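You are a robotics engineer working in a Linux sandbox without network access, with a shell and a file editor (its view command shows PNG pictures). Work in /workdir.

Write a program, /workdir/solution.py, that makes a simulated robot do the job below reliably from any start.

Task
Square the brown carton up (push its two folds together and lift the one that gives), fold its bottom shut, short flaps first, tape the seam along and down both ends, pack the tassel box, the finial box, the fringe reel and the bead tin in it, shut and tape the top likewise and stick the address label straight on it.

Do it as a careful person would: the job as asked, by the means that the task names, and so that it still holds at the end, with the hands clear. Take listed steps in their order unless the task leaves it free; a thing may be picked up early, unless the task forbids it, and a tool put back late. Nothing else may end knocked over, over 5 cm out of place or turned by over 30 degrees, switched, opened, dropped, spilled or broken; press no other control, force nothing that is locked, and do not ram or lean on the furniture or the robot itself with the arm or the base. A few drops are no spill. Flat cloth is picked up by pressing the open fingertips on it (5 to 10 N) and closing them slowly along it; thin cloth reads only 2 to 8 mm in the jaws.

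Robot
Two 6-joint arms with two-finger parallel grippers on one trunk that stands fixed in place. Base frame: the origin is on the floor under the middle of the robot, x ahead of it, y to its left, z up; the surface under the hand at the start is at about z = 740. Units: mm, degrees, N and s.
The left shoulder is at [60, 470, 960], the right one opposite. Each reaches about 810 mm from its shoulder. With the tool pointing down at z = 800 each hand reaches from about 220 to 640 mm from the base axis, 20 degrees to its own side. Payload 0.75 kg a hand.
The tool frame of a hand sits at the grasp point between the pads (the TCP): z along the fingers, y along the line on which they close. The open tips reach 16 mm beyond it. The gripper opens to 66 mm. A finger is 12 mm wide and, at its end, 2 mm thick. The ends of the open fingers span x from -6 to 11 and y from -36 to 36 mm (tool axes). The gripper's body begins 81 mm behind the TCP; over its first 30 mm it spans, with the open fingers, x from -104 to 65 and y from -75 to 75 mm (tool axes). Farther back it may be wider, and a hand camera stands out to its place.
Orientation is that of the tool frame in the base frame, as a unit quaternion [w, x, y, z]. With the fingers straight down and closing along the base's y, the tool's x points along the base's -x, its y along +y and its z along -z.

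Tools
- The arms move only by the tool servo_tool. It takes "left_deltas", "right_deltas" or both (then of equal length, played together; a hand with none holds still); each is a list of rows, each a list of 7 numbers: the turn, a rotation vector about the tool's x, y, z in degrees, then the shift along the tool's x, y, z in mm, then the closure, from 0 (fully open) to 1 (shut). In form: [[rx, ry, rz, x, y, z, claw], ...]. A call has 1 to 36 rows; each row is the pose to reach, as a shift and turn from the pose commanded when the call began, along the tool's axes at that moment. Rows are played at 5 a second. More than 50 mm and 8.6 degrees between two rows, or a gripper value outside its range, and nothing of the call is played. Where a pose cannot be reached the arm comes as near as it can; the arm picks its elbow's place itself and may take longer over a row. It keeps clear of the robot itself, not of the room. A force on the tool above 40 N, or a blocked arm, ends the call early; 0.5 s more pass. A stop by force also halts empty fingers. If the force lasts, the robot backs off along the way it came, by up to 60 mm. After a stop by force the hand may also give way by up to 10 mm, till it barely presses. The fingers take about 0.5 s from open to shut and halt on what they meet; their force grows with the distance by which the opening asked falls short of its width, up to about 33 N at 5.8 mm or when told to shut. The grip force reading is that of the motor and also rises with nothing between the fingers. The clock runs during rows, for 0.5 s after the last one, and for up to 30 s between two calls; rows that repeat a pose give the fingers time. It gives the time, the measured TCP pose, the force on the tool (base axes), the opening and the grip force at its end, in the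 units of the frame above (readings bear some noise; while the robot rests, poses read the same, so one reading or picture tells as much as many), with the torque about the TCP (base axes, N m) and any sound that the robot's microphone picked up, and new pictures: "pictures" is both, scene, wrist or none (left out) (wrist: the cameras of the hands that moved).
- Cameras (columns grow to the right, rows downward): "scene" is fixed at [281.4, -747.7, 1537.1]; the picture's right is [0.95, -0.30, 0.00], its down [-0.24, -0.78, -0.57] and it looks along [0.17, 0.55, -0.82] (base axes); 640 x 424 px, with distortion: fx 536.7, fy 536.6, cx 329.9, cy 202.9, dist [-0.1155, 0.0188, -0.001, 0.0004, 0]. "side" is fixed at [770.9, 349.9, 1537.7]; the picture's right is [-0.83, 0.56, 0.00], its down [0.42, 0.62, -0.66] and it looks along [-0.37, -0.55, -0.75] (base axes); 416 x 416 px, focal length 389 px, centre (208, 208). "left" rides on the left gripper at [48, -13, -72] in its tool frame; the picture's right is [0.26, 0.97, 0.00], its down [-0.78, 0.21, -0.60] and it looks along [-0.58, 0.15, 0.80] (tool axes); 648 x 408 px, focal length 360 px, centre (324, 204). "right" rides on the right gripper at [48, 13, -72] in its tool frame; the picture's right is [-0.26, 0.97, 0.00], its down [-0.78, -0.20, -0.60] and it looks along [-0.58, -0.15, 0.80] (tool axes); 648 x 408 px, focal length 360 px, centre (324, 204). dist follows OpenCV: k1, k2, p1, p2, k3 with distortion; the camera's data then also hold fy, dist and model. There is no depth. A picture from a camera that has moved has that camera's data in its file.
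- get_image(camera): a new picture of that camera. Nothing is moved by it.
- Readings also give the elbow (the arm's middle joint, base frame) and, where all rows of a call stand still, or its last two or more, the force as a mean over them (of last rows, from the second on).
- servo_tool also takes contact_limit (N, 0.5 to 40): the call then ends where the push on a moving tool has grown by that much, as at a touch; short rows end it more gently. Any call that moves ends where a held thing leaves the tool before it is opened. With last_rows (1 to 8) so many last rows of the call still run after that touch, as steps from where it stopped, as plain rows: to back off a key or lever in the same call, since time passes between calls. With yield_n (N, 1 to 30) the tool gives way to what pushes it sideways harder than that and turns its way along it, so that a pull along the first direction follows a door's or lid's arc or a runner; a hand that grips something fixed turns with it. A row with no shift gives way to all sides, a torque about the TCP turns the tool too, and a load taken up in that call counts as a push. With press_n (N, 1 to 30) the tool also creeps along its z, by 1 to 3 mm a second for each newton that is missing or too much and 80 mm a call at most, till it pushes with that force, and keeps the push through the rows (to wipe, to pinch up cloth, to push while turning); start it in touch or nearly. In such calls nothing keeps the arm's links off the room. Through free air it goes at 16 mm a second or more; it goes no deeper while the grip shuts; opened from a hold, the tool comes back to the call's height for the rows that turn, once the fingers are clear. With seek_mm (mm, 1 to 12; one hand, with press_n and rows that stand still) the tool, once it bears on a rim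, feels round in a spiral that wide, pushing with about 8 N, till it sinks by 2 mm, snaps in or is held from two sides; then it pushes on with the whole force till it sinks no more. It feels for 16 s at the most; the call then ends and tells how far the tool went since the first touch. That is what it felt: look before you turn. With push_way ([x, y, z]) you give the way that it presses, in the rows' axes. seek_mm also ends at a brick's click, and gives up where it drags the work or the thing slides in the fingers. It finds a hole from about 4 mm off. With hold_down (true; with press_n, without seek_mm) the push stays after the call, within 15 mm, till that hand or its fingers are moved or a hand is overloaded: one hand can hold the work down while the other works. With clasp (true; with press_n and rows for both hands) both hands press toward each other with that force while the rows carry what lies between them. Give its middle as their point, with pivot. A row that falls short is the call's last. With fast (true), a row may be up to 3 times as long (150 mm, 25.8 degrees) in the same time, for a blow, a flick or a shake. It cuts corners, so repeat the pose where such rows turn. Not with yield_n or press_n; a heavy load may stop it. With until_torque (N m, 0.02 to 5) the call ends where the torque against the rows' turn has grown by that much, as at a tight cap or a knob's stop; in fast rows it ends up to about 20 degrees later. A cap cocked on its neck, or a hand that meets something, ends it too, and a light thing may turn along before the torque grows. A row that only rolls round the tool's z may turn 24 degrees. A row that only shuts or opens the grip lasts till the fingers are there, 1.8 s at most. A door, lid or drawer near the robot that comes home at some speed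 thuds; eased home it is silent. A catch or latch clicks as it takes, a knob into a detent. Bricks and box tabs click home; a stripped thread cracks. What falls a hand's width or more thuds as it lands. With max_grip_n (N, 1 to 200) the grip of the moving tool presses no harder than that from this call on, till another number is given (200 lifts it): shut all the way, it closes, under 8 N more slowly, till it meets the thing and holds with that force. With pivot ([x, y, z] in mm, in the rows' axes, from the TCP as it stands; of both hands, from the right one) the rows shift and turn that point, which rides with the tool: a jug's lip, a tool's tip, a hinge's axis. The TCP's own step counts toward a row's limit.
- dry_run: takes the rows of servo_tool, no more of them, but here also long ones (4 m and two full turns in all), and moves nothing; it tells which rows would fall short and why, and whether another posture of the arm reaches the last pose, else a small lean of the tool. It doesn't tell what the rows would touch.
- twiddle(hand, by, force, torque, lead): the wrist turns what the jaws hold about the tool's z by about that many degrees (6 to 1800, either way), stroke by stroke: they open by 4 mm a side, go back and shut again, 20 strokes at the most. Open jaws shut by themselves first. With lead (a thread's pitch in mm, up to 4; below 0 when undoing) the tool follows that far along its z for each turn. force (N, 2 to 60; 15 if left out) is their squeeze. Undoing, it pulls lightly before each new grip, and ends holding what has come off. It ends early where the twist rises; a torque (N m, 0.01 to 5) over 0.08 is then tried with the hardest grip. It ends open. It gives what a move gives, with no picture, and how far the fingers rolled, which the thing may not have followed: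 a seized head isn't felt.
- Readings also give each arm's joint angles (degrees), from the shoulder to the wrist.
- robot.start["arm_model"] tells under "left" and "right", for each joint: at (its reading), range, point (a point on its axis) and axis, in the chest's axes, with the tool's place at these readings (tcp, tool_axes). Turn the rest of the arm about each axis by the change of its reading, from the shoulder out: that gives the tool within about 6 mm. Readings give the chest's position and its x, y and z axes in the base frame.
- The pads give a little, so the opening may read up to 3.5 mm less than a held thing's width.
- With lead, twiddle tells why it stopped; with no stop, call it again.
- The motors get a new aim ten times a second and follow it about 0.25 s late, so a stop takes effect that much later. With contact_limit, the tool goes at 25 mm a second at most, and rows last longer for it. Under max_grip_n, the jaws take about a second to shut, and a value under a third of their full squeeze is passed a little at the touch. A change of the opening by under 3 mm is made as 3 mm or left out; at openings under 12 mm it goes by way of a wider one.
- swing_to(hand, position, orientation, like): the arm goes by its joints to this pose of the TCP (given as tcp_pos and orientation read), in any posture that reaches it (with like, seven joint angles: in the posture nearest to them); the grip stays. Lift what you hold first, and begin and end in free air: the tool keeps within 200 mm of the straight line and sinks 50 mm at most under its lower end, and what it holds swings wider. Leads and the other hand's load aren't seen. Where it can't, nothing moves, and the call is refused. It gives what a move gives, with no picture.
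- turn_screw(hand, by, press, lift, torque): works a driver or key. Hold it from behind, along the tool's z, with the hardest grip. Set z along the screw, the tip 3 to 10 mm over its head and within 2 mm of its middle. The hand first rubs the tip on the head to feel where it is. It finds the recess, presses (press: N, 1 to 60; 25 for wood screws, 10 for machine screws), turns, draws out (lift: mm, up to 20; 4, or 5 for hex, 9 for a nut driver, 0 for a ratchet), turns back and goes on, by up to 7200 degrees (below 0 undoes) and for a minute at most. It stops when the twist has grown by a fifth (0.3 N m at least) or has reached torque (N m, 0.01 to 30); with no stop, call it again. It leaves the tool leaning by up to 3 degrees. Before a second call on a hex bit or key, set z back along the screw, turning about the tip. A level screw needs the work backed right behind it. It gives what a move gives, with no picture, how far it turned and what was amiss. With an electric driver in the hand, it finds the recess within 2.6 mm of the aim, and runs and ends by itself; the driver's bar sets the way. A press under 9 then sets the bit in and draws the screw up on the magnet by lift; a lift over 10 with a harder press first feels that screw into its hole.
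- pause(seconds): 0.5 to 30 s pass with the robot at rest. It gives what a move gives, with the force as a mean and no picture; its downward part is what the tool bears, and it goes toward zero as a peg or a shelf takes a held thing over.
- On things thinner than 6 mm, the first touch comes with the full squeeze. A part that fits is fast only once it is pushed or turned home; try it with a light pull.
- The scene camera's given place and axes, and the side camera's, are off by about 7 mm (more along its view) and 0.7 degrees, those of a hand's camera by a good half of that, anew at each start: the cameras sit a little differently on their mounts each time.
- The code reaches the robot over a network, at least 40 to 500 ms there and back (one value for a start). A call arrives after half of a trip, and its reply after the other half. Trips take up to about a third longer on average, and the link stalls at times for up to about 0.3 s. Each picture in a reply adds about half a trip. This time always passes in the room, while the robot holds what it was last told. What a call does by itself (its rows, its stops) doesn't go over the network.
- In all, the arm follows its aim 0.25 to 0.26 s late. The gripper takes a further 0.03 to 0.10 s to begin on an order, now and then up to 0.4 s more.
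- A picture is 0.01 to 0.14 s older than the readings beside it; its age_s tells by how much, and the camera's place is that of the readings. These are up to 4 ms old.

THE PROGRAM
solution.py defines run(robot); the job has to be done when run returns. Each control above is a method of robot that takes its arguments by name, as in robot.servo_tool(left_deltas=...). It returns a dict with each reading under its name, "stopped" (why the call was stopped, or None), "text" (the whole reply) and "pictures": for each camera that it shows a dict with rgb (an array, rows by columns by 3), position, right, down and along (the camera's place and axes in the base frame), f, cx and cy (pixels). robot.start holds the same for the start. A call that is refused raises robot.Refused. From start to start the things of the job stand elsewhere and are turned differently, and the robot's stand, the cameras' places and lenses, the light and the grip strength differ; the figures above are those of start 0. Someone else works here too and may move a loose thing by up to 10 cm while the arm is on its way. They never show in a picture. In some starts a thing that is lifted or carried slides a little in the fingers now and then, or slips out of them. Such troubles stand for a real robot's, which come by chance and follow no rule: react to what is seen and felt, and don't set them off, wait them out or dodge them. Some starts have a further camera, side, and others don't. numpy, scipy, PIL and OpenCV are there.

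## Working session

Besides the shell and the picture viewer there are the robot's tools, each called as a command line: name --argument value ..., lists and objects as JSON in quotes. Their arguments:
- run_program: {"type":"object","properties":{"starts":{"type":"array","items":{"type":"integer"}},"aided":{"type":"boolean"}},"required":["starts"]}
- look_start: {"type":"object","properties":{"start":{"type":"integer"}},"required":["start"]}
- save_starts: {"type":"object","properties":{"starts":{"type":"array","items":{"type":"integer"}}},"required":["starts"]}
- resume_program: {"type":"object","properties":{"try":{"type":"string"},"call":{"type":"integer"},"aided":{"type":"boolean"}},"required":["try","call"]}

Start 0 reads:
time: 0.0
left_tcp_pos: [349.9, 41.3, 976.0]
left_orientation: [-0.008, 0.002, 1.0, 0.011]
left_ft_force: [0.0, -0.5, 0.4]
left_moment: [-0.04, -0.02, -0.01]
left_finger_gap: 66.0
left_grip_force: 0.1
left_joint angles: [55.9, 35.5, 0.0, 53.4, 0.1, 92.6, 55.6]
left_elbow: [185.2, 285.9, 1170.1]
right_tcp_pos: [349.9, -228.5, 1043.6]
right_orientation: [-0.008, -0.001, 1.0, -0.006]
right_ft_force: [-0.3, 0.0, -0.4]
right_moment: [-0.02, -0.06, 0.01]
right_finger_gap: 66.0
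right_grip_force: 0.1
right_joint angles: [39.8, 4.2, 0.0, 87.9, 0.0, 89.0, 39.6]
right_elbow: [123.1, -417.9, 1254.7]
chest position: [0.0, 0.0, 960.0]
chest axes: [[1.0, 0.0004, 0.0], [-0.0004, 1.0, 0.0], [0.0, 0.0, 1.0]]
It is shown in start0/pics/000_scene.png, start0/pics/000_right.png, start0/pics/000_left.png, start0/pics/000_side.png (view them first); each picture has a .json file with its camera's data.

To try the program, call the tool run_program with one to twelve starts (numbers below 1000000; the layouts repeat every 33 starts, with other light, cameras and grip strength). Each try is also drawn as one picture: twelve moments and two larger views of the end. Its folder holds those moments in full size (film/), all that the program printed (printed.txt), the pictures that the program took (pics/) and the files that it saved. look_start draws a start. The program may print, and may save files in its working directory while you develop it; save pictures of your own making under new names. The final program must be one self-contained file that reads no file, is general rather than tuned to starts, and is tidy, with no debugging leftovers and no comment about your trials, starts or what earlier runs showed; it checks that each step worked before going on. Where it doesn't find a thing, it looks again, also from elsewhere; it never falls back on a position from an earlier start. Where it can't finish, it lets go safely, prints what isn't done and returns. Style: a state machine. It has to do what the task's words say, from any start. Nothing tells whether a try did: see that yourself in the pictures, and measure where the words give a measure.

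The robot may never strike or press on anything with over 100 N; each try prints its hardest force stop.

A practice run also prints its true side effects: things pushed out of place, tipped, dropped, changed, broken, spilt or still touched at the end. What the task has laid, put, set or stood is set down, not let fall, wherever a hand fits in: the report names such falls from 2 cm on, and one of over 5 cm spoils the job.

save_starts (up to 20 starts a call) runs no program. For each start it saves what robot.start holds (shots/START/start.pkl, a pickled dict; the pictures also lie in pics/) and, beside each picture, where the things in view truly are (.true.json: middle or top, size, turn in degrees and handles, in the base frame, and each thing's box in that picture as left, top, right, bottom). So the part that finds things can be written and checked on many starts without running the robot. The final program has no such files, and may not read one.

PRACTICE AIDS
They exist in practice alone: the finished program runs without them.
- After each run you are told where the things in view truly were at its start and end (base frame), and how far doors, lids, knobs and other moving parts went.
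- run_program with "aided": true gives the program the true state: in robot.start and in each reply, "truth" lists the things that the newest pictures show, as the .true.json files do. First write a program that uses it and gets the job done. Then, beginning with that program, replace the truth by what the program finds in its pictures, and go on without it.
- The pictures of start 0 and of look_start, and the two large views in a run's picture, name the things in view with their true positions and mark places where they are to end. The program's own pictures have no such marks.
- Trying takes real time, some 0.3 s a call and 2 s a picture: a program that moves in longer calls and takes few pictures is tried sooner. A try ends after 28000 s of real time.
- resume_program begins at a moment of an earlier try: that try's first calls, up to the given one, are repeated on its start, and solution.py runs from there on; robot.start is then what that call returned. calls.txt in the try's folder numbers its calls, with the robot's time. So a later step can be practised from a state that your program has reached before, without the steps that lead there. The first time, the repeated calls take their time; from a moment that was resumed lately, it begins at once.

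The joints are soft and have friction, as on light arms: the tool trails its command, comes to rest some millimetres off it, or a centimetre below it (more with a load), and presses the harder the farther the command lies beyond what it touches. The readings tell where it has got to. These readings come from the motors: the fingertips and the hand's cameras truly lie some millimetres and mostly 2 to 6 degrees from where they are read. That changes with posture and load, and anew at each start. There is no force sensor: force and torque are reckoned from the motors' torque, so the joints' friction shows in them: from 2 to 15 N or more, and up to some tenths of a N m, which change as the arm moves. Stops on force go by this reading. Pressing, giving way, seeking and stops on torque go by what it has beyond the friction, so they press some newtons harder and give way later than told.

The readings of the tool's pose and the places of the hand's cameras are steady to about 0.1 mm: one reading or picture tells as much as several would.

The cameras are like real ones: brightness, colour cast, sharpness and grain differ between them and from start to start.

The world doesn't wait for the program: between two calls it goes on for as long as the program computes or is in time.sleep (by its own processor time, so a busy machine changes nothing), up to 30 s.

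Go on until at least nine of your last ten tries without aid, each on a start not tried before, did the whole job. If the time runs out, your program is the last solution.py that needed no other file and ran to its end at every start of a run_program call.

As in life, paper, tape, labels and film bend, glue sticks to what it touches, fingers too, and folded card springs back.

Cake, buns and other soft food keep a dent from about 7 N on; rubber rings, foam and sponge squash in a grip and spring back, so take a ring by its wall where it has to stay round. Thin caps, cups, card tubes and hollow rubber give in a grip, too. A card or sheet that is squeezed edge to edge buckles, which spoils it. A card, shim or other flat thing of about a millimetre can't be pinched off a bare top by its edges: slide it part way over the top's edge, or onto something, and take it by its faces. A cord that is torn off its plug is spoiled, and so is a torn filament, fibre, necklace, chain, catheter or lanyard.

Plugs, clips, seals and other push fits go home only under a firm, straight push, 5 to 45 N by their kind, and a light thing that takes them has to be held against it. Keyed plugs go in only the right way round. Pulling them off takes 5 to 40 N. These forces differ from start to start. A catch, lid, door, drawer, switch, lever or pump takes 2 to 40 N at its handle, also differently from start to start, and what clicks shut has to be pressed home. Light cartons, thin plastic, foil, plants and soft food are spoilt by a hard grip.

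```bash
cd /workdir; ls -laR . | head -60; nproc; free -g; python3 -V
```

```text
.:
total 16
drwxr-xr-x  4 agent agent 4096 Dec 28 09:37 .
drwxr-xr-x 22 root  root  4096 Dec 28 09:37 ..
drwxr-xr-x  2 agent agent 4096 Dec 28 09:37 pics
drwxr-xr-x  3 agent agent 4096 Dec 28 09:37 start0

./pics:
total 8
drwxr-xr-x 2 agent agent 4096 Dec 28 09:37 .
drwxr-xr-x 4 agent agent 4096 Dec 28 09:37 ..

./start0:
total 12
drwxr-xr-x 3 agent agent 4096 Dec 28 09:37 .
drwxr-xr-x 4 agent agent 4096 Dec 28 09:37 ..
drwxr-xr-x 2 agent agent 4096 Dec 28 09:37 pics

./start0/pics:
total 1472
drwxr-xr-x 2 agent agent   4096 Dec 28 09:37 .
drwxr-xr-x 3 agent agent   4096 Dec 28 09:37 ..
-rw-r--r-- 1 agent agent    193 Jan  1  1970 000_left.json
-rw-r--r-- 1 agent agent 410971 Jan  1  1970 000_left.png
-rw-r--r-- 1 agent agent    198 Jan  1  1970 000_right.json
-rw-r--r-- 1 agent agent 315232 Jan  1  1970 000_right.png
-rw-r--r-- 1 agent agent    274 Jan  1  1970 000_scene.json
-rw-r--r-- 1 agent agent 439927 Jan  1  1970 000_scene.png
-rw-r--r-- 1 agent agent    195 Jan  1  1970 000_side.json
-rw-r--r-- 1 agent agent 310119 Jan  1  1970 000_side.png
2
               total        used        free      shared  buff/cache   available
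Mem:               3           0           3           0           0           3
Swap:              0           0           0
Python 3.13.15
```

View /workdir/start0/pics/000_scene.png

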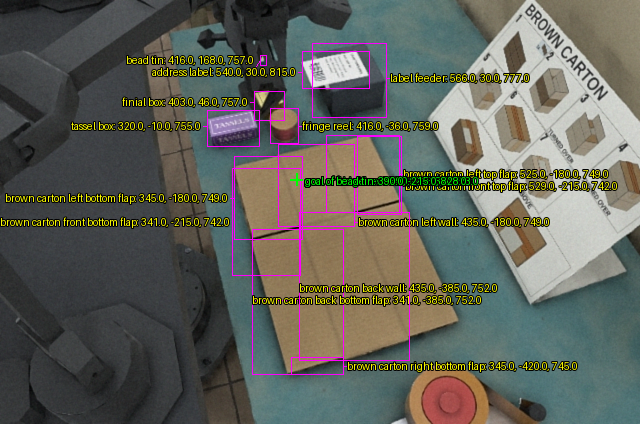

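View /workdir/start0/pics/000_right.png

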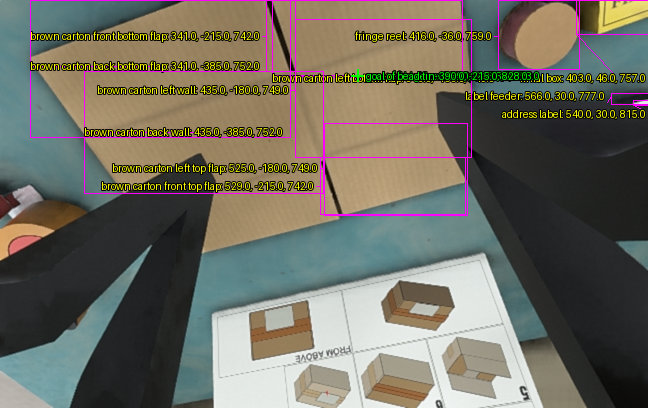

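View /workdir/start0/pics/000_left.png

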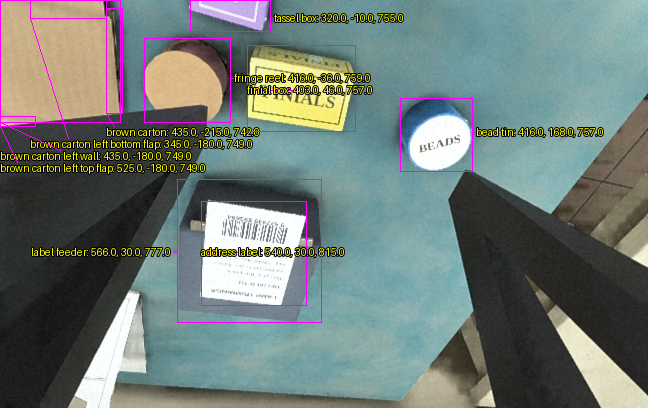

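View /workdir/start0/pics/000_side.png

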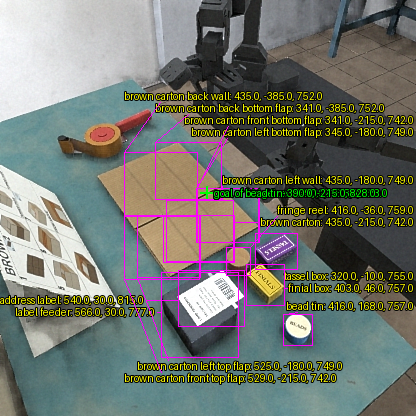

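save_starts --starts '[0,1,2,3,4,5,6,7,8,9,10,11]'

```text
shots/0: start.pkl, pics/000_scene.true.json, pics/000_right.true.json, pics/000_left.true.json, pics/000_side.true.json
shots/1: start.pkl, pics/000_scene.true.json, pics/000_right.true.json, pics/000_left.true.json, pics/000_side.true.json
shots/2: start.pkl, pics/000_scene.true.json, pics/000_right.true.json, pics/000_left.true.json, pics/000_side.true.json
shots/3: start.pkl, pics/000_scene.true.json, pics/000_right.true.json, pics/000_left.true.json, pics/000_side.true.json
shots/4: start.pkl, pics/000_scene.true.json, pics/000_right.true.json, pics/000_left.true.json, pics/000_side.true.json
shots/5: start.pkl, pics/000_scene.true.json, pics/000_right.true.json, pics/000_left.true.json, pics/000_side.true.json
shots/6: start.pkl, pics/000_scene.true.json, pics/000_right.true.json, pics/000_left.true.json, pics/000_side.true.json
shots/7: start.pkl, pics/000_scene.true.json, pics/000_right.true.json, pics/000_left.true.json, pics/000_side.true.json
shots/8: start.pkl, pics/000_scene.true.json, pics/000_right.true.json, pics/000_left.true.json, pics/000_side.true.json
shots/9: start.pkl, pics/000_scene.true.json, pics/000_right.true.json, pics/000_left.true.json, pics/000_side.true.json
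shots/10: start.pkl, pics/000_scene.true.json, pics/000_right.true.json, pics/000_left.true.json, pics/000_side.true.json
shots/11: start.pkl, pics/000_scene.true.json, pics/000_right.true.json, pics/000_left.true.json, pics/000_side.true.json
```

```bash
cd /workdir; cat start0/pics/*.json; python3 -c "import numpy, scipy, cv2, PIL; print(numpy.__version__, scipy.__version__, cv2.__version__, PIL.__version__)"; pip list 2>/dev/null
```

```text
{"position": [302.6, 27.5, 1047.8], "right": [-0.2519, 0.9675, 0.0223], "down": [0.7846, 0.1907, 0.59], "along": [0.5666, 0.1662, -0.8071], "f": 359.7, "cx": 324.0, "cy": 204.0, "age_s": 0.042}{"position": [302.2, -214.3, 1116.2], "right": [0.2535, 0.9672, -0.0166], "down": [0.784, -0.1954, 0.5892], "along": [0.5666, -0.1624, -0.8078], "f": 359.7, "cx": 324.0, "cy": 204.0, "age_s": 0.035}{"position": [281.4, -747.7, 1537.1], "right": [0.9547, -0.2976, 0.0], "down": [-0.244, -0.7826, -0.5728], "along": [0.1705, 0.5468, -0.8197], "f": 536.7, "cx": 329.9, "cy": 202.9, "fy": 536.6, "dist": [-0.1155, 0.0188, -0.001, 0.0004, 0], "model": "radial", "age_s": 0.037}{"position": [770.9, 349.9, 1537.7], "right": [-0.8261, 0.5636, 0.0], "down": [0.4214, 0.6177, -0.664], "along": [-0.3742, -0.5485, -0.7478], "f": 388.7, "cx": 208.0, "cy": 208.0, "age_s": 0.042}2.3.5 1.16.1 4.12.0 12.3.0
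```

```bash
cd /workdir; ls -R shots/0; cat shots/0/pics/000_scene.true.json; echo; cat shots/0/pics/000_side.true.json; echo; python3 -c "
import pickle
s=pickle.load(open('shots/0/start.pkl','rb'))
for k,v in s.items():
    if k=='pictures':
        for c,p in v.items(): print(c,{a:(b if a!='rgb' else b.shape) for a,b in p.items()})
    else: print(k,repr(v))
"
```

```text
shots/0:
pics
start.pkl

shots/0/pics:
000_left.json
000_left.png
000_left.true.json
000_right.json
000_right.png
000_right.true.json
000_scene.json
000_scene.png
000_scene.true.json
000_side.json
000_side.png
000_side.true.json
{"time_s": 0.0, "things": [{"name": "brown carton", "centre": [435.0, -215.0, 742.0], "size": [240.0, 101.0, 4.0], "yaw": -90.0, "tilt": 0, "foot_top_z": [740.0, 743.0]}, {"name": "tassel box", "centre": [320.0, -10.0, 755.0], "size": [90.0, 48.0, 30.0], "yaw": -2.0, "tilt": 0, "foot_top_z": [740.0, 770.0], "box": [207, 110, 259, 146]}, {"name": "brown carton inside", "top": [390.0, -215.0, 828.0], "size": [228.0, 158.0], "yaw": -90.0}, {"name": "finial box", "centre": [403.0, 46.0, 757.0], "size": [75.0, 45.0, 35.0], "yaw": 93.0, "tilt": 0, "foot_top_z": [740.0, 775.0], "box": [254, 91, 284, 120]}, {"name": "fringe reel", "centre": [416.0, -36.0, 759.0], "size": [54.0, 54.0, 38.0], "yaw": -8.0, "tilt": 0, "foot_top_z": [740.0, 778.0], "box": [270, 108, 298, 143]}, {"name": "bead tin", "centre": [416.0, 168.0, 757.0], "size": [54.0, 54.0, 34.0], "yaw": 120.0, "tilt": 0, "foot_top_z": [740.0, 774.0], "box": [260, 55, 266, 65]}, {"name": "address label", "centre": [540.0, 30.0, 815.0], "size": [76.0, 114.0, 0.0], "yaw": -90.0, "tilt": 0, "foot_top_z": [814.0, 816.0], "box": [302, 51, 369, 88]}, {"name": "label feeder", "centre": [566.0, 30.0, 777.0], "size": [120.0, 118.0, 75.0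], "yaw": -90.0, "tilt": 0, "foot_top_z": [740.0, 815.0], "box": [312, 43, 386, 117]}, {"name": "brown carton left bottom flap", "centre": [345.0, -180.0, 749.0], "handles": [[310.0, -207.0, 750.0]], "moves": "turns", "axis": [0.0, -1.0, 0.03], "pivot": [388.0, -180.0, 749.0], "now": 0.0, "shut_open": [90.0, 0.0], "box": [234, 156, 302, 239]}, {"name": "brown carton front bottom flap", "centre": [341.0, -215.0, 742.0], "handles": [[306.0, -176.0, 742.0]], "moves": "turns", "axis": [0.0, 1.0, 0.0], "pivot": [384.0, -215.0, 742.0], "now": 0.0, "shut_open": [90.0, 0.0], "box": [232, 168, 300, 275]}, {"name": "brown carton left wall", "centre": [435.0, -180.0, 749.0], "moves": "turns", "axis": [-1.0, 0.0, 0.0], "pivot": [435.0, -265.0, 750.0], "now": 2.0, "shut_open": [90.0, 0.0], "box": [278, 144, 354, 226]}, {"name": "brown carton back bottom flap", "centre": [341.0, -385.0, 752.0], "handles": [[307.0, -424.0, 752.0]], "moves": "turns", "axis": [0.0, -1.0, 0.0], "pivot": [384.0, -385.0, 752.0], "now": 0.0, "shut_open": [90.0, 0.0], "box": [252, 229, 343, 374]}, {"name": "brown carton back wall", "centre": [435.0, -385.0, 752.0], "moves": "turns", "axis": [-1.0, 0.0, 0.0], "pivot": [435.0, -505.0, 750.0], "now": 178.0, "shut_open": [90.0, 0.0], "box": [299, 212, 409, 360]}, {"name": "brown carton left top flap", "centre": [525.0, -180.0, 749.0], "handles": [[560.0, -180.0, 749.0]], "moves": "turns", "axis": [0.0, 1.0, -0.03], "pivot": [482.0, -180.0, 749.0], "now": 0.0, "shut_open": [90.0, 0.0], "box": [326, 135, 399, 212]}, {"name": "brown carton front top flap", "centre": [529.0, -215.0, 742.0], "handles": [[564.0, -215.0, 742.0]], "moves": "turns", "axis": [0.0, -1.0, 0.0], "pivot": [486.0, -215.0, 742.0], "now": 0.0, "shut_open": [90.0, 0.0], "box": [357, 136, 401, 214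]}, {"name": "brown carton right bottom flap", "centre": [345.0, -420.0, 745.0], "handles": [[310.0, -393.0, 744.0]], "moves": "turns", "axis": [0.0, 1.0, -0.03], "pivot": [388.0, -420.0, 745.0], "now": -0.0, "shut_open": [90.0, 0.0], "box": [291, 357, 343, 374]}]}
{"time_s": 0.0, "things": [{"name": "brown carton", "centre": [435.0, -215.0, 742.0], "size": [240.0, 101.0, 4.0], "yaw": -90.0, "tilt": 0, "foot_top_z": [740.0, 743.0], "box": [163, 215, 234, 262]}, {"name": "tassel box", "centre": [320.0, -10.0, 755.0], "size": [90.0, 48.0, 30.0], "yaw": -2.0, "tilt": 0, "foot_top_z": [740.0, 770.0], "box": [255, 233, 297, 269]}, {"name": "brown carton inside", "top": [390.0, -215.0, 828.0], "size": [228.0, 158.0], "yaw": -90.0}, {"name": "finial box", "centre": [403.0, 46.0, 757.0], "size": [75.0, 45.0, 35.0], "yaw": 93.0, "tilt": 0, "foot_top_z": [740.0, 775.0], "box": [246, 264, 284, 305]}, {"name": "fringe reel", "centre": [416.0, -36.0, 759.0], "size": [54.0, 54.0, 38.0], "yaw": -8.0, "tilt": 0, "foot_top_z": [740.0, 778.0], "box": [226, 247, 250, 275]}, {"name": "bead tin", "centre": [416.0, 168.0, 757.0], "size": [54.0, 54.0, 34.0], "yaw": 120.0, "tilt": 0, "foot_top_z": [740.0, 774.0], "box": [283, 314, 312, 345]}, {"name": "address label", "centre": [540.0, 30.0, 815.0], "size": [76.0, 114.0, 0.0], "yaw": -90.0, "tilt": 0, "foot_top_z": [814.0, 816.0], "box": [178, 270, 244, 326]}, {"name": "label feeder", "centre": [566.0, 30.0, 777.0], "size": [120.0, 118.0, 75.0], "yaw": -90.0, "tilt": 0, "foot_top_z": [740.0, 815.0], "box": [161, 272, 238, 357]}, {"name": "brown carton left bottom flap", "centre": [345.0, -180.0, 749.0], "handles": [[310.0, -207.0, 750.0]], "moves": "turns", "axis": [0.0, -1.0, 0.03], "pivot": [388.0, -180.0, 749.0], "now": 0.0, "shut_open": [90.0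, 0.0], "box": [196, 188, 258, 242]}, {"name": "brown carton front bottom flap", "centre": [341.0, -215.0, 742.0], "handles": [[306.0, -176.0, 742.0]], "moves": "turns", "axis": [0.0, 1.0, 0.0], "pivot": [384.0, -215.0, 742.0], "now": 0.0, "shut_open": [90.0, 0.0], "box": [197, 188, 259, 242]}, {"name": "brown carton left wall", "centre": [435.0, -180.0, 749.0], "moves": "turns", "axis": [-1.0, 0.0, 0.0], "pivot": [435.0, -265.0, 750.0], "now": 2.0, "shut_open": [90.0, 0.0], "box": [166, 200, 233, 261]}, {"name": "brown carton back bottom flap", "centre": [341.0, -385.0, 752.0], "handles": [[307.0, -424.0, 752.0]], "moves": "turns", "axis": [0.0, -1.0, 0.0], "pivot": [384.0, -385.0, 752.0], "now": 0.0, "shut_open": [90.0, 0.0], "box": [155, 142, 221, 199]}, {"name": "brown carton back wall", "centre": [435.0, -385.0, 752.0], "moves": "turns", "axis": [-1.0, 0.0, 0.0], "pivot": [435.0, -505.0, 750.0], "now": 178.0, "shut_open": [90.0, 0.0], "box": [124, 152, 197, 216]}, {"name": "brown carton left top flap", "centre": [525.0, -180.0, 749.0], "handles": [[560.0, -180.0, 749.0]], "moves": "turns", "axis": [0.0, 1.0, -0.03], "pivot": [482.0, -180.0, 749.0], "now": 0.0, "shut_open": [90.0, 0.0], "box": [137, 215, 200, 277]}, {"name": "brown carton front top flap", "centre": [529.0, -215.0, 742.0], "handles": [[564.0, -215.0, 742.0]], "moves": "turns", "axis": [0.0, -1.0, 0.0], "pivot": [486.0, -215.0, 742.0], "now": 0.0, "shut_open": [90.0, 0.0], "box": [124, 215, 199, 279]}, {"name": "brown carton right bottom flap", "centre": [345.0, -420.0, 745.0], "handles": [[310.0, -393.0, 744.0]], "moves": "turns", "axis": [0.0, 1.0, -0.03], "pivot": [388.0, -420.0, 745.0], "now": -0.0, "shut_open": [90.0, 0.0]}]}
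stopped None
text 'time: 0.0\nleft_tcp_pos: [349.9, 41.3, 976.0]\nleft_orientation: [-0.008, 0.002, 1.0, 0.011]\nleft_ft_force: [0.0, -0.5, 0.4]\nleft_moment: [-0.04, -0.02, -0.01]\nleft_finger_gap: 66.0\nleft_grip_force: 0.1\nleft_joint angles: [55.9, 35.5, 0.0, 53.4, 0.1, 92.6, 55.6]\nleft_elbow: [185.2, 285.9, 1170.1]\nright_tcp_pos: [349.9, -228.5, 1043.6]\nright_orientation: [-0.008, -0.001, 1.0, -0.006]\nright_ft_force: [-0.3, 0.0, -0.4]\nright_moment: [-0.02, -0.06, 0.01]\nright_finger_gap: 66.0\nright_grip_force: 0.1\nright_joint angles: [39.8, 4.2, 0.0, 87.9, 0.0, 89.0, 39.6]\nright_elbow: [123.1, -417.9, 1254.7]\nchest position: [0.0, 0.0, 960.0]\nchest axes: [[1.0, 0.0004, 0.0], [-0.0004, 1.0, 0.0], [0.0, 0.0, 1.0]]'
time 0.0
left_tcp_pos [349.9, 41.3, 976.0]
left_orientation [-0.008, 0.002, 1.0, 0.011]
left_ft_force [0.0, -0.5, 0.4]
left_moment [-0.04, -0.02, -0.01]
left_finger_gap 66.0
left_grip_force 0.1
left_joint angles [55.9, 35.5, 0.0, 53.4, 0.1, 92.6, 55.6]
left_elbow [185.2, 285.9, 1170.1]
right_tcp_pos [349.9, -228.5, 1043.6]
right_orientation [-0.008, -0.001, 1.0, -0.006]
right_ft_force [-0.3, 0.0, -0.4]
right_moment [-0.02, -0.06, 0.01]
right_finger_gap 66.0
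right_grip_force 0.1
right_joint angles [39.8, 4.2, 0.0, 87.9, 0.0, 89.0, 39.6]
right_elbow [123.1, -417.9, 1254.7]
chest position [0.0, 0.0, 960.0]
chest axes [[1.0, 0.0004, 0.0], [-0.0004, 1.0, 0.0], [0.0, 0.0, 1.0]]
scene {'position': array([ 281.4, -747.7, 1537.1]), 'right': array([ 0.9547, -0.2976,  0.    ]), 'down': array([-0.244 , -0.7826, -0.5728]), 'along': array([ 0.1705,  0.5468, -0.8197]), 'f': 536.7, 'cx': 329.9, 'cy': 202.9, 'fy': 536.6, 'dist': array([-0.1155,  0.0188, -0.001 ,  0.0004,  0.    ]), 'model': 'radial', 'age_s': 0.037, 'rgb': (424, 640, 3)}
right {'position': array([ 302.2, -214.3, 1116.2]), 'right': array([ 0.2535,  0.9672, -0.0166]), 'down': array([ 0.784 , -0.1954,  0.5892]), 'along': array([ 0.5666, -0.1624, -0.8078]), 'f': 359.7, 'cx': 324.0, 'cy': 204.0, 'age_s': 0.035, 'rgb': (408, 648, 3)}
left {'position': array([ 302.6,   27.5, 1047.8]), 'right': array([-0.2519,  0.9675,  0.0223]), 'down': array([0.7846, 0.1907, 0.59  ]), 'along': array([ 0.5666,  0.1662, -0.8071]), 'f': 359.7, 'cx': 324.0, 'cy': 204.0, 'age_s': 0.042, 'rgb': (408, 648, 3)}
side {'position': array([ 770.9,  349.9, 1537.7]), 'right': array([-0.8261,  0.5636,  0.    ]), 'down': array([ 0.4214,  0.6177, -0.664 ]), 'along': array([-0.3742, -0.5485, -0.7478]), 'f': 388.7, 'cx': 208.0, 'cy': 208.0, 'age_s': 0.042, 'rgb': (416, 416, 3)}
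arm_model {'left': {'at': [55.9, 35.47, 0.0, 53.4, 0.09, 92.6, 55.62], 'range': [[-175.0, 175.0], [-104.0, 70.0], [0.0, 0.0], [2.0, 178.0], [-175.0, 175.0], [-105.0, 126.0], [-175.0, 175.0]], 'point': [[60.0, 470.0, -48.1], [60.0, 470.0, 0.0], [60.0, 470.0, 0.0], [184.8, 285.7, 209.8], [296.9, 120.1, 213.7], [353.0, 37.3, 215.7], [351.3, 39.5, 111.0]], 'axis': [[0.0, 0.0, -1.0], [0.8281, 0.5607, 0.0], [0.0, 0.0, 0.0], [0.8281, 0.5607, 0.0], [-0.5605, 0.8279, -0.0197], [0.8281, 0.5606, -0.0016], [0.0158, -0.0204, 0.9997]], 'slides': [False, False, False, False, False, False, False], 'tcp': [349.9, 41.4, 16.0], 'tool_axes': [[-0.9999, 0.0041, 0.015], [0.0044, 0.9998, 0.0203], [-0.015, 0.0204, -0.9997]]}, 'right': {'at': [39.79, 4.23, 0.0, 87.94, 0.02, 88.98, 39.63], 'range': [[-175.0, 175.0], [-104.0, 70.0], [0.0, 0.0], [2.0, 178.0], [-175.0, 175.0], [-105.0, 126.0], [-175.0, 175.0]], 'point': [[60.0, -470.0, -48.0], [60.0, -470.0, 0.0], [60.0, -470.0, 0.0], [122.6, -417.8, 294.8], [276.2, -289.9, 287.2], [353.0, -226.0, 283.4], [351.4, -227.3, 178.7]], 'axis': [[0.0, 0.0, 1.0], [-0.64, 0.7684, 0.0], [0.0, 0.0, 0.0], [-0.64, 0.7684, 0.0], [0.7678, 0.6395, -0.0378], [-0.64, 0.7684, 0.0003], [-0.0156, -0.0126, -0.9998]], 'slides': [False, False, False, False, False, False, False], 'tcp': [349.9, -228.5, 83.7], 'tool_axes': [[-0.9999, -0.0019, 0.0148], [-0.0021, 0.9999, -0.0126], [-0.0148, -0.0126, -0.9998]]}}
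```

```bash
cd /workdir; mkdir -p v; python3 -c "
from PIL import Image
for c in ['scene','side','left','right']:
    im=Image.open(f'shots/0/pics/000_{c}.png'); im.resize((im.width*2,im.height*2),Image.LANCZOS).save(f'v/s0_{c}.png')
import numpy as np
ims=[Image.open(f'shots/{i}/pics/000_scene.png') for i in range(12)]
W=Image.new('RGB',(640*3,424*4))
for i,im in enumerate(ims): W.paste(im,((i%3)*640,(i//3)*424))
W.save('v/scenes.png')
"
```

```text
(no output)
```

View /workdir/v/s0_scene.png

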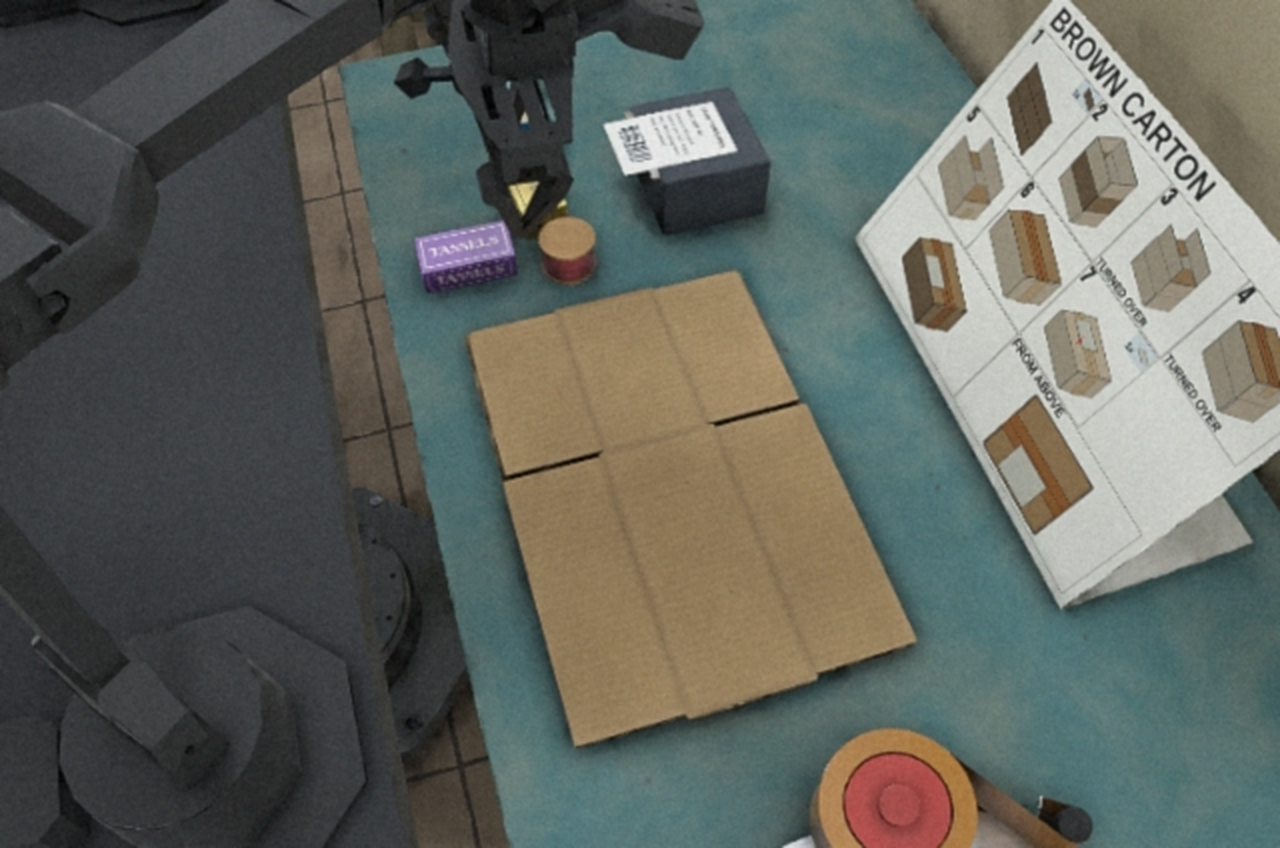

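View /workdir/v/scenes.png

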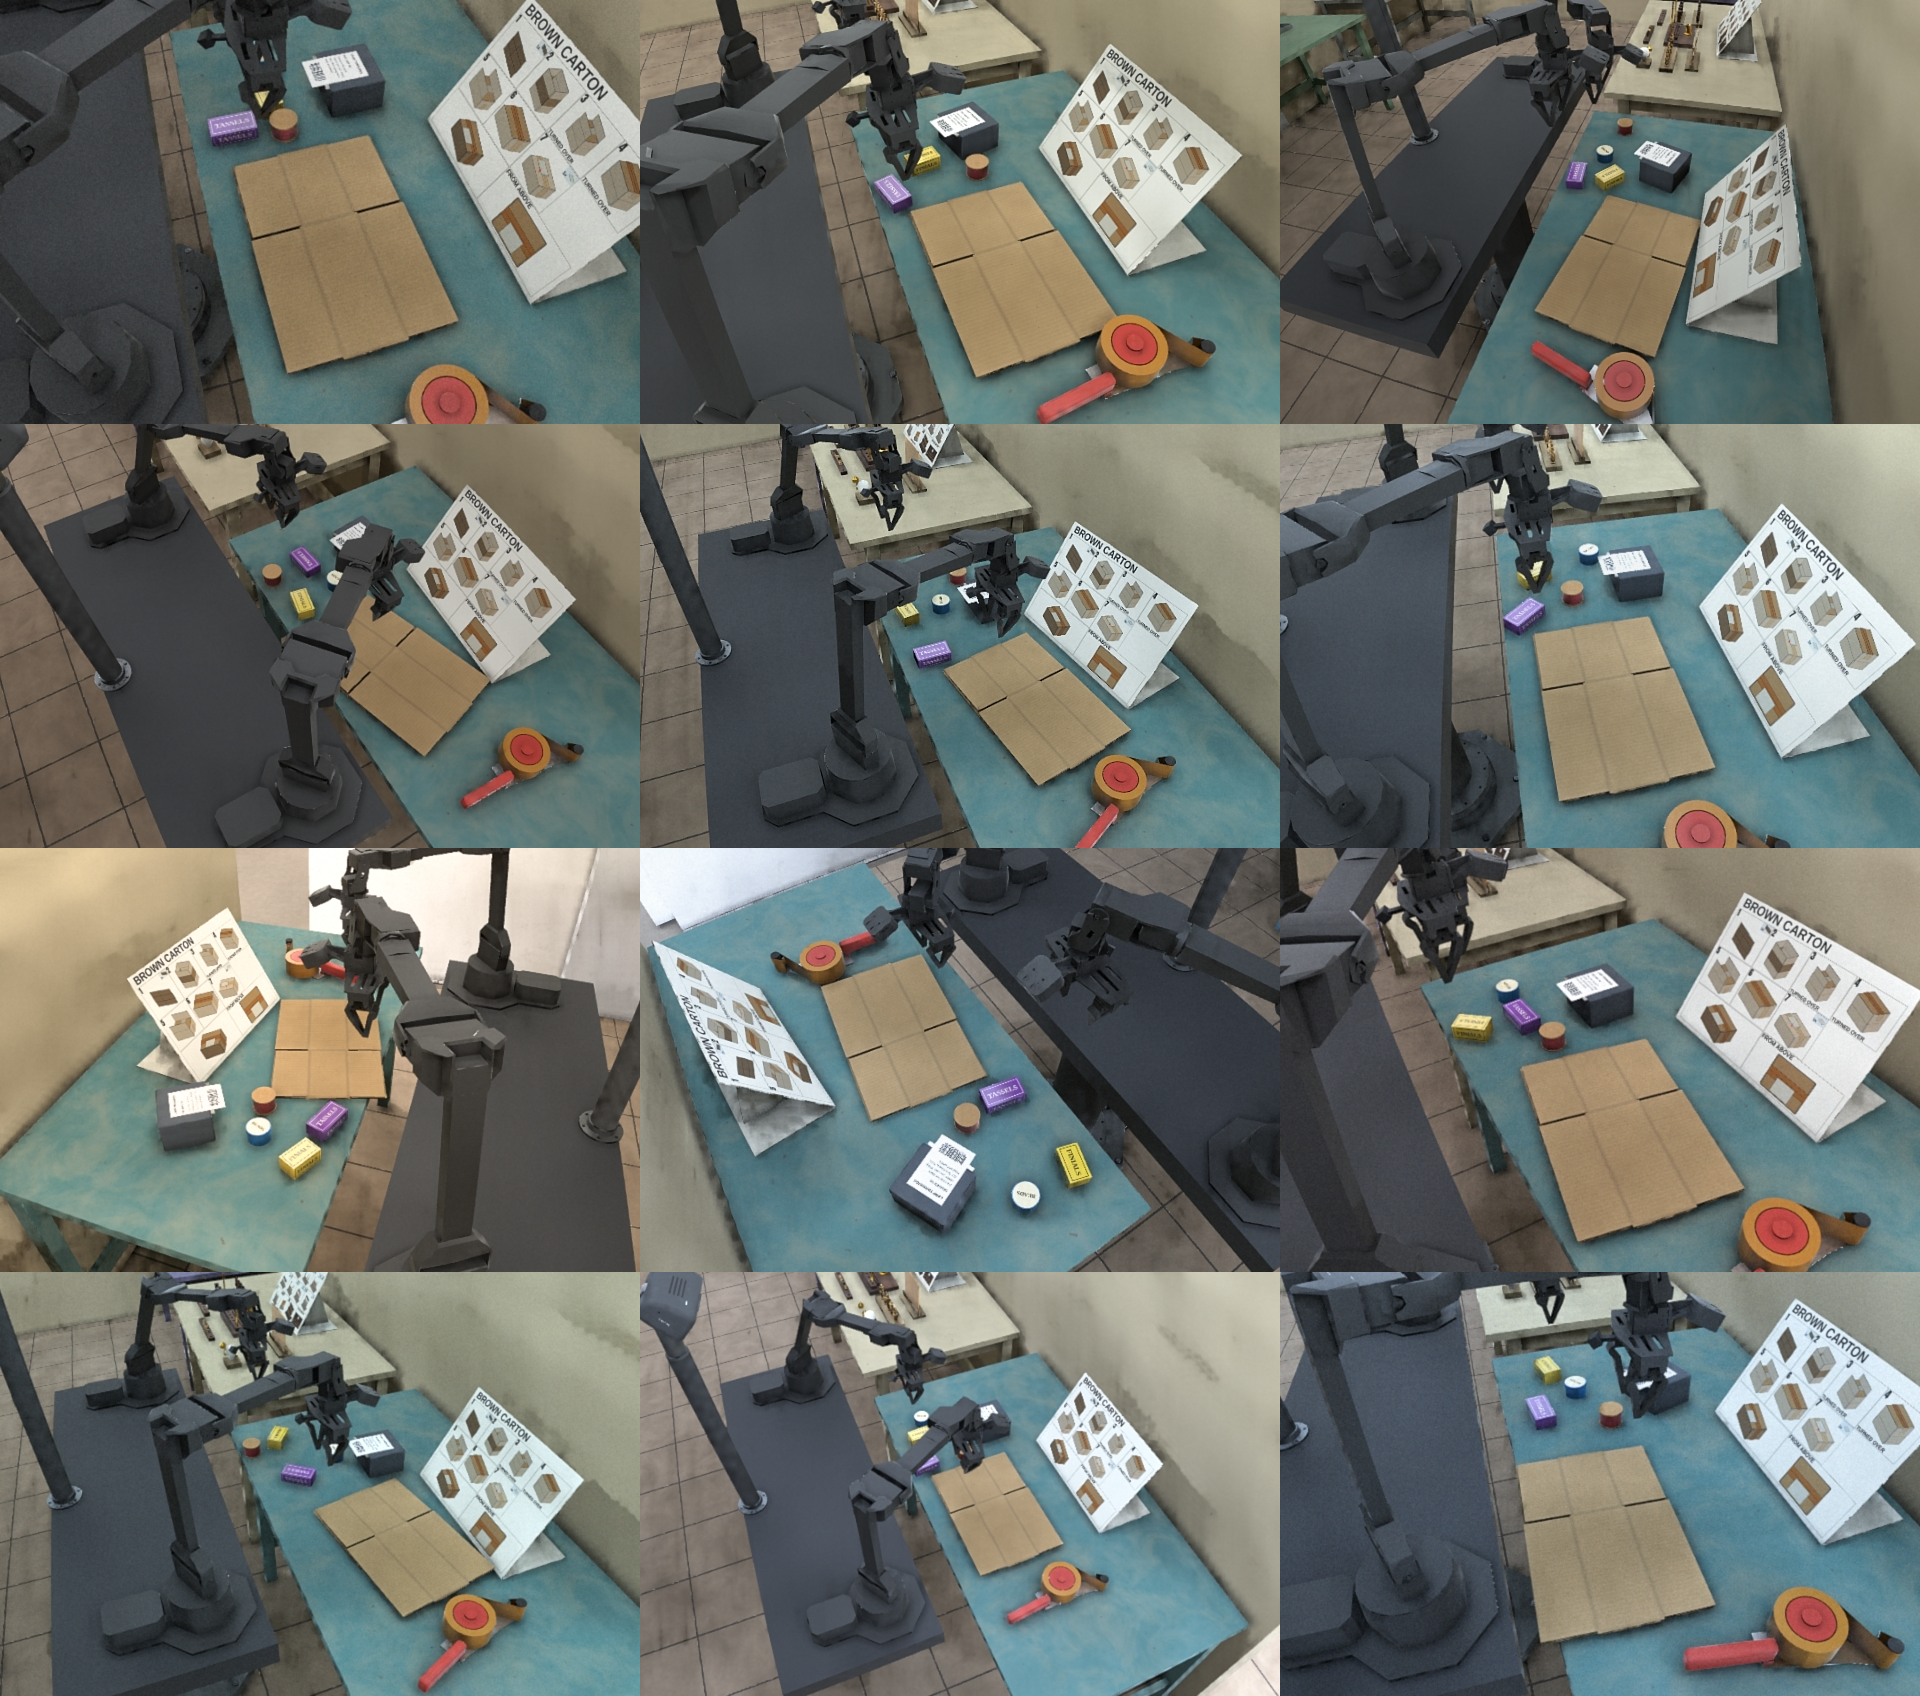

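View /workdir/v/s0_side.png

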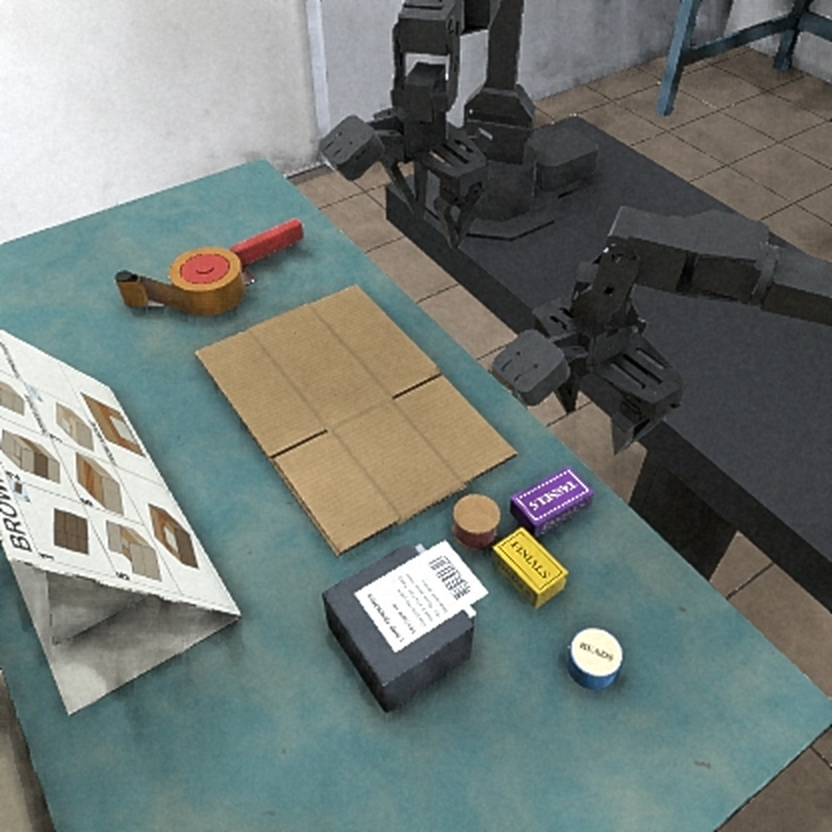

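save_starts --starts '[12,13,14,15,16,17,18,19,20,21,22]'

```text
shots/12: start.pkl, pics/000_scene.true.json, pics/000_right.true.json, pics/000_left.true.json, pics/000_side.true.json
shots/13: start.pkl, pics/000_scene.true.json, pics/000_right.true.json, pics/000_left.true.json, pics/000_side.true.json
shots/14: start.pkl, pics/000_scene.true.json, pics/000_right.true.json, pics/000_left.true.json, pics/000_side.true.json
shots/15: start.pkl, pics/000_scene.true.json, pics/000_right.true.json, pics/000_left.true.json, pics/000_side.true.json
shots/16: start.pkl, pics/000_scene.true.json, pics/000_right.true.json, pics/000_left.true.json, pics/000_side.true.json
shots/17: start.pkl, pics/000_scene.true.json, pics/000_right.true.json, pics/000_left.true.json, pics/000_side.true.json
shots/18: start.pkl, pics/000_scene.true.json, pics/000_right.true.json, pics/000_left.true.json, pics/000_side.true.json
shots/19: start.pkl, pics/000_scene.true.json, pics/000_right.true.json, pics/000_left.true.json, pics/000_side.true.json
shots/20: start.pkl, pics/000_scene.true.json, pics/000_right.true.json, pics/000_left.true.json, pics/000_side.true.json
shots/21: start.pkl, pics/000_scene.true.json, pics/000_right.true.json, pics/000_left.true.json, pics/000_side.true.json
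shots/22: start.pkl, pics/000_scene.true.json, pics/000_right.true.json, pics/000_left.true.json, pics/000_side.true.json
```

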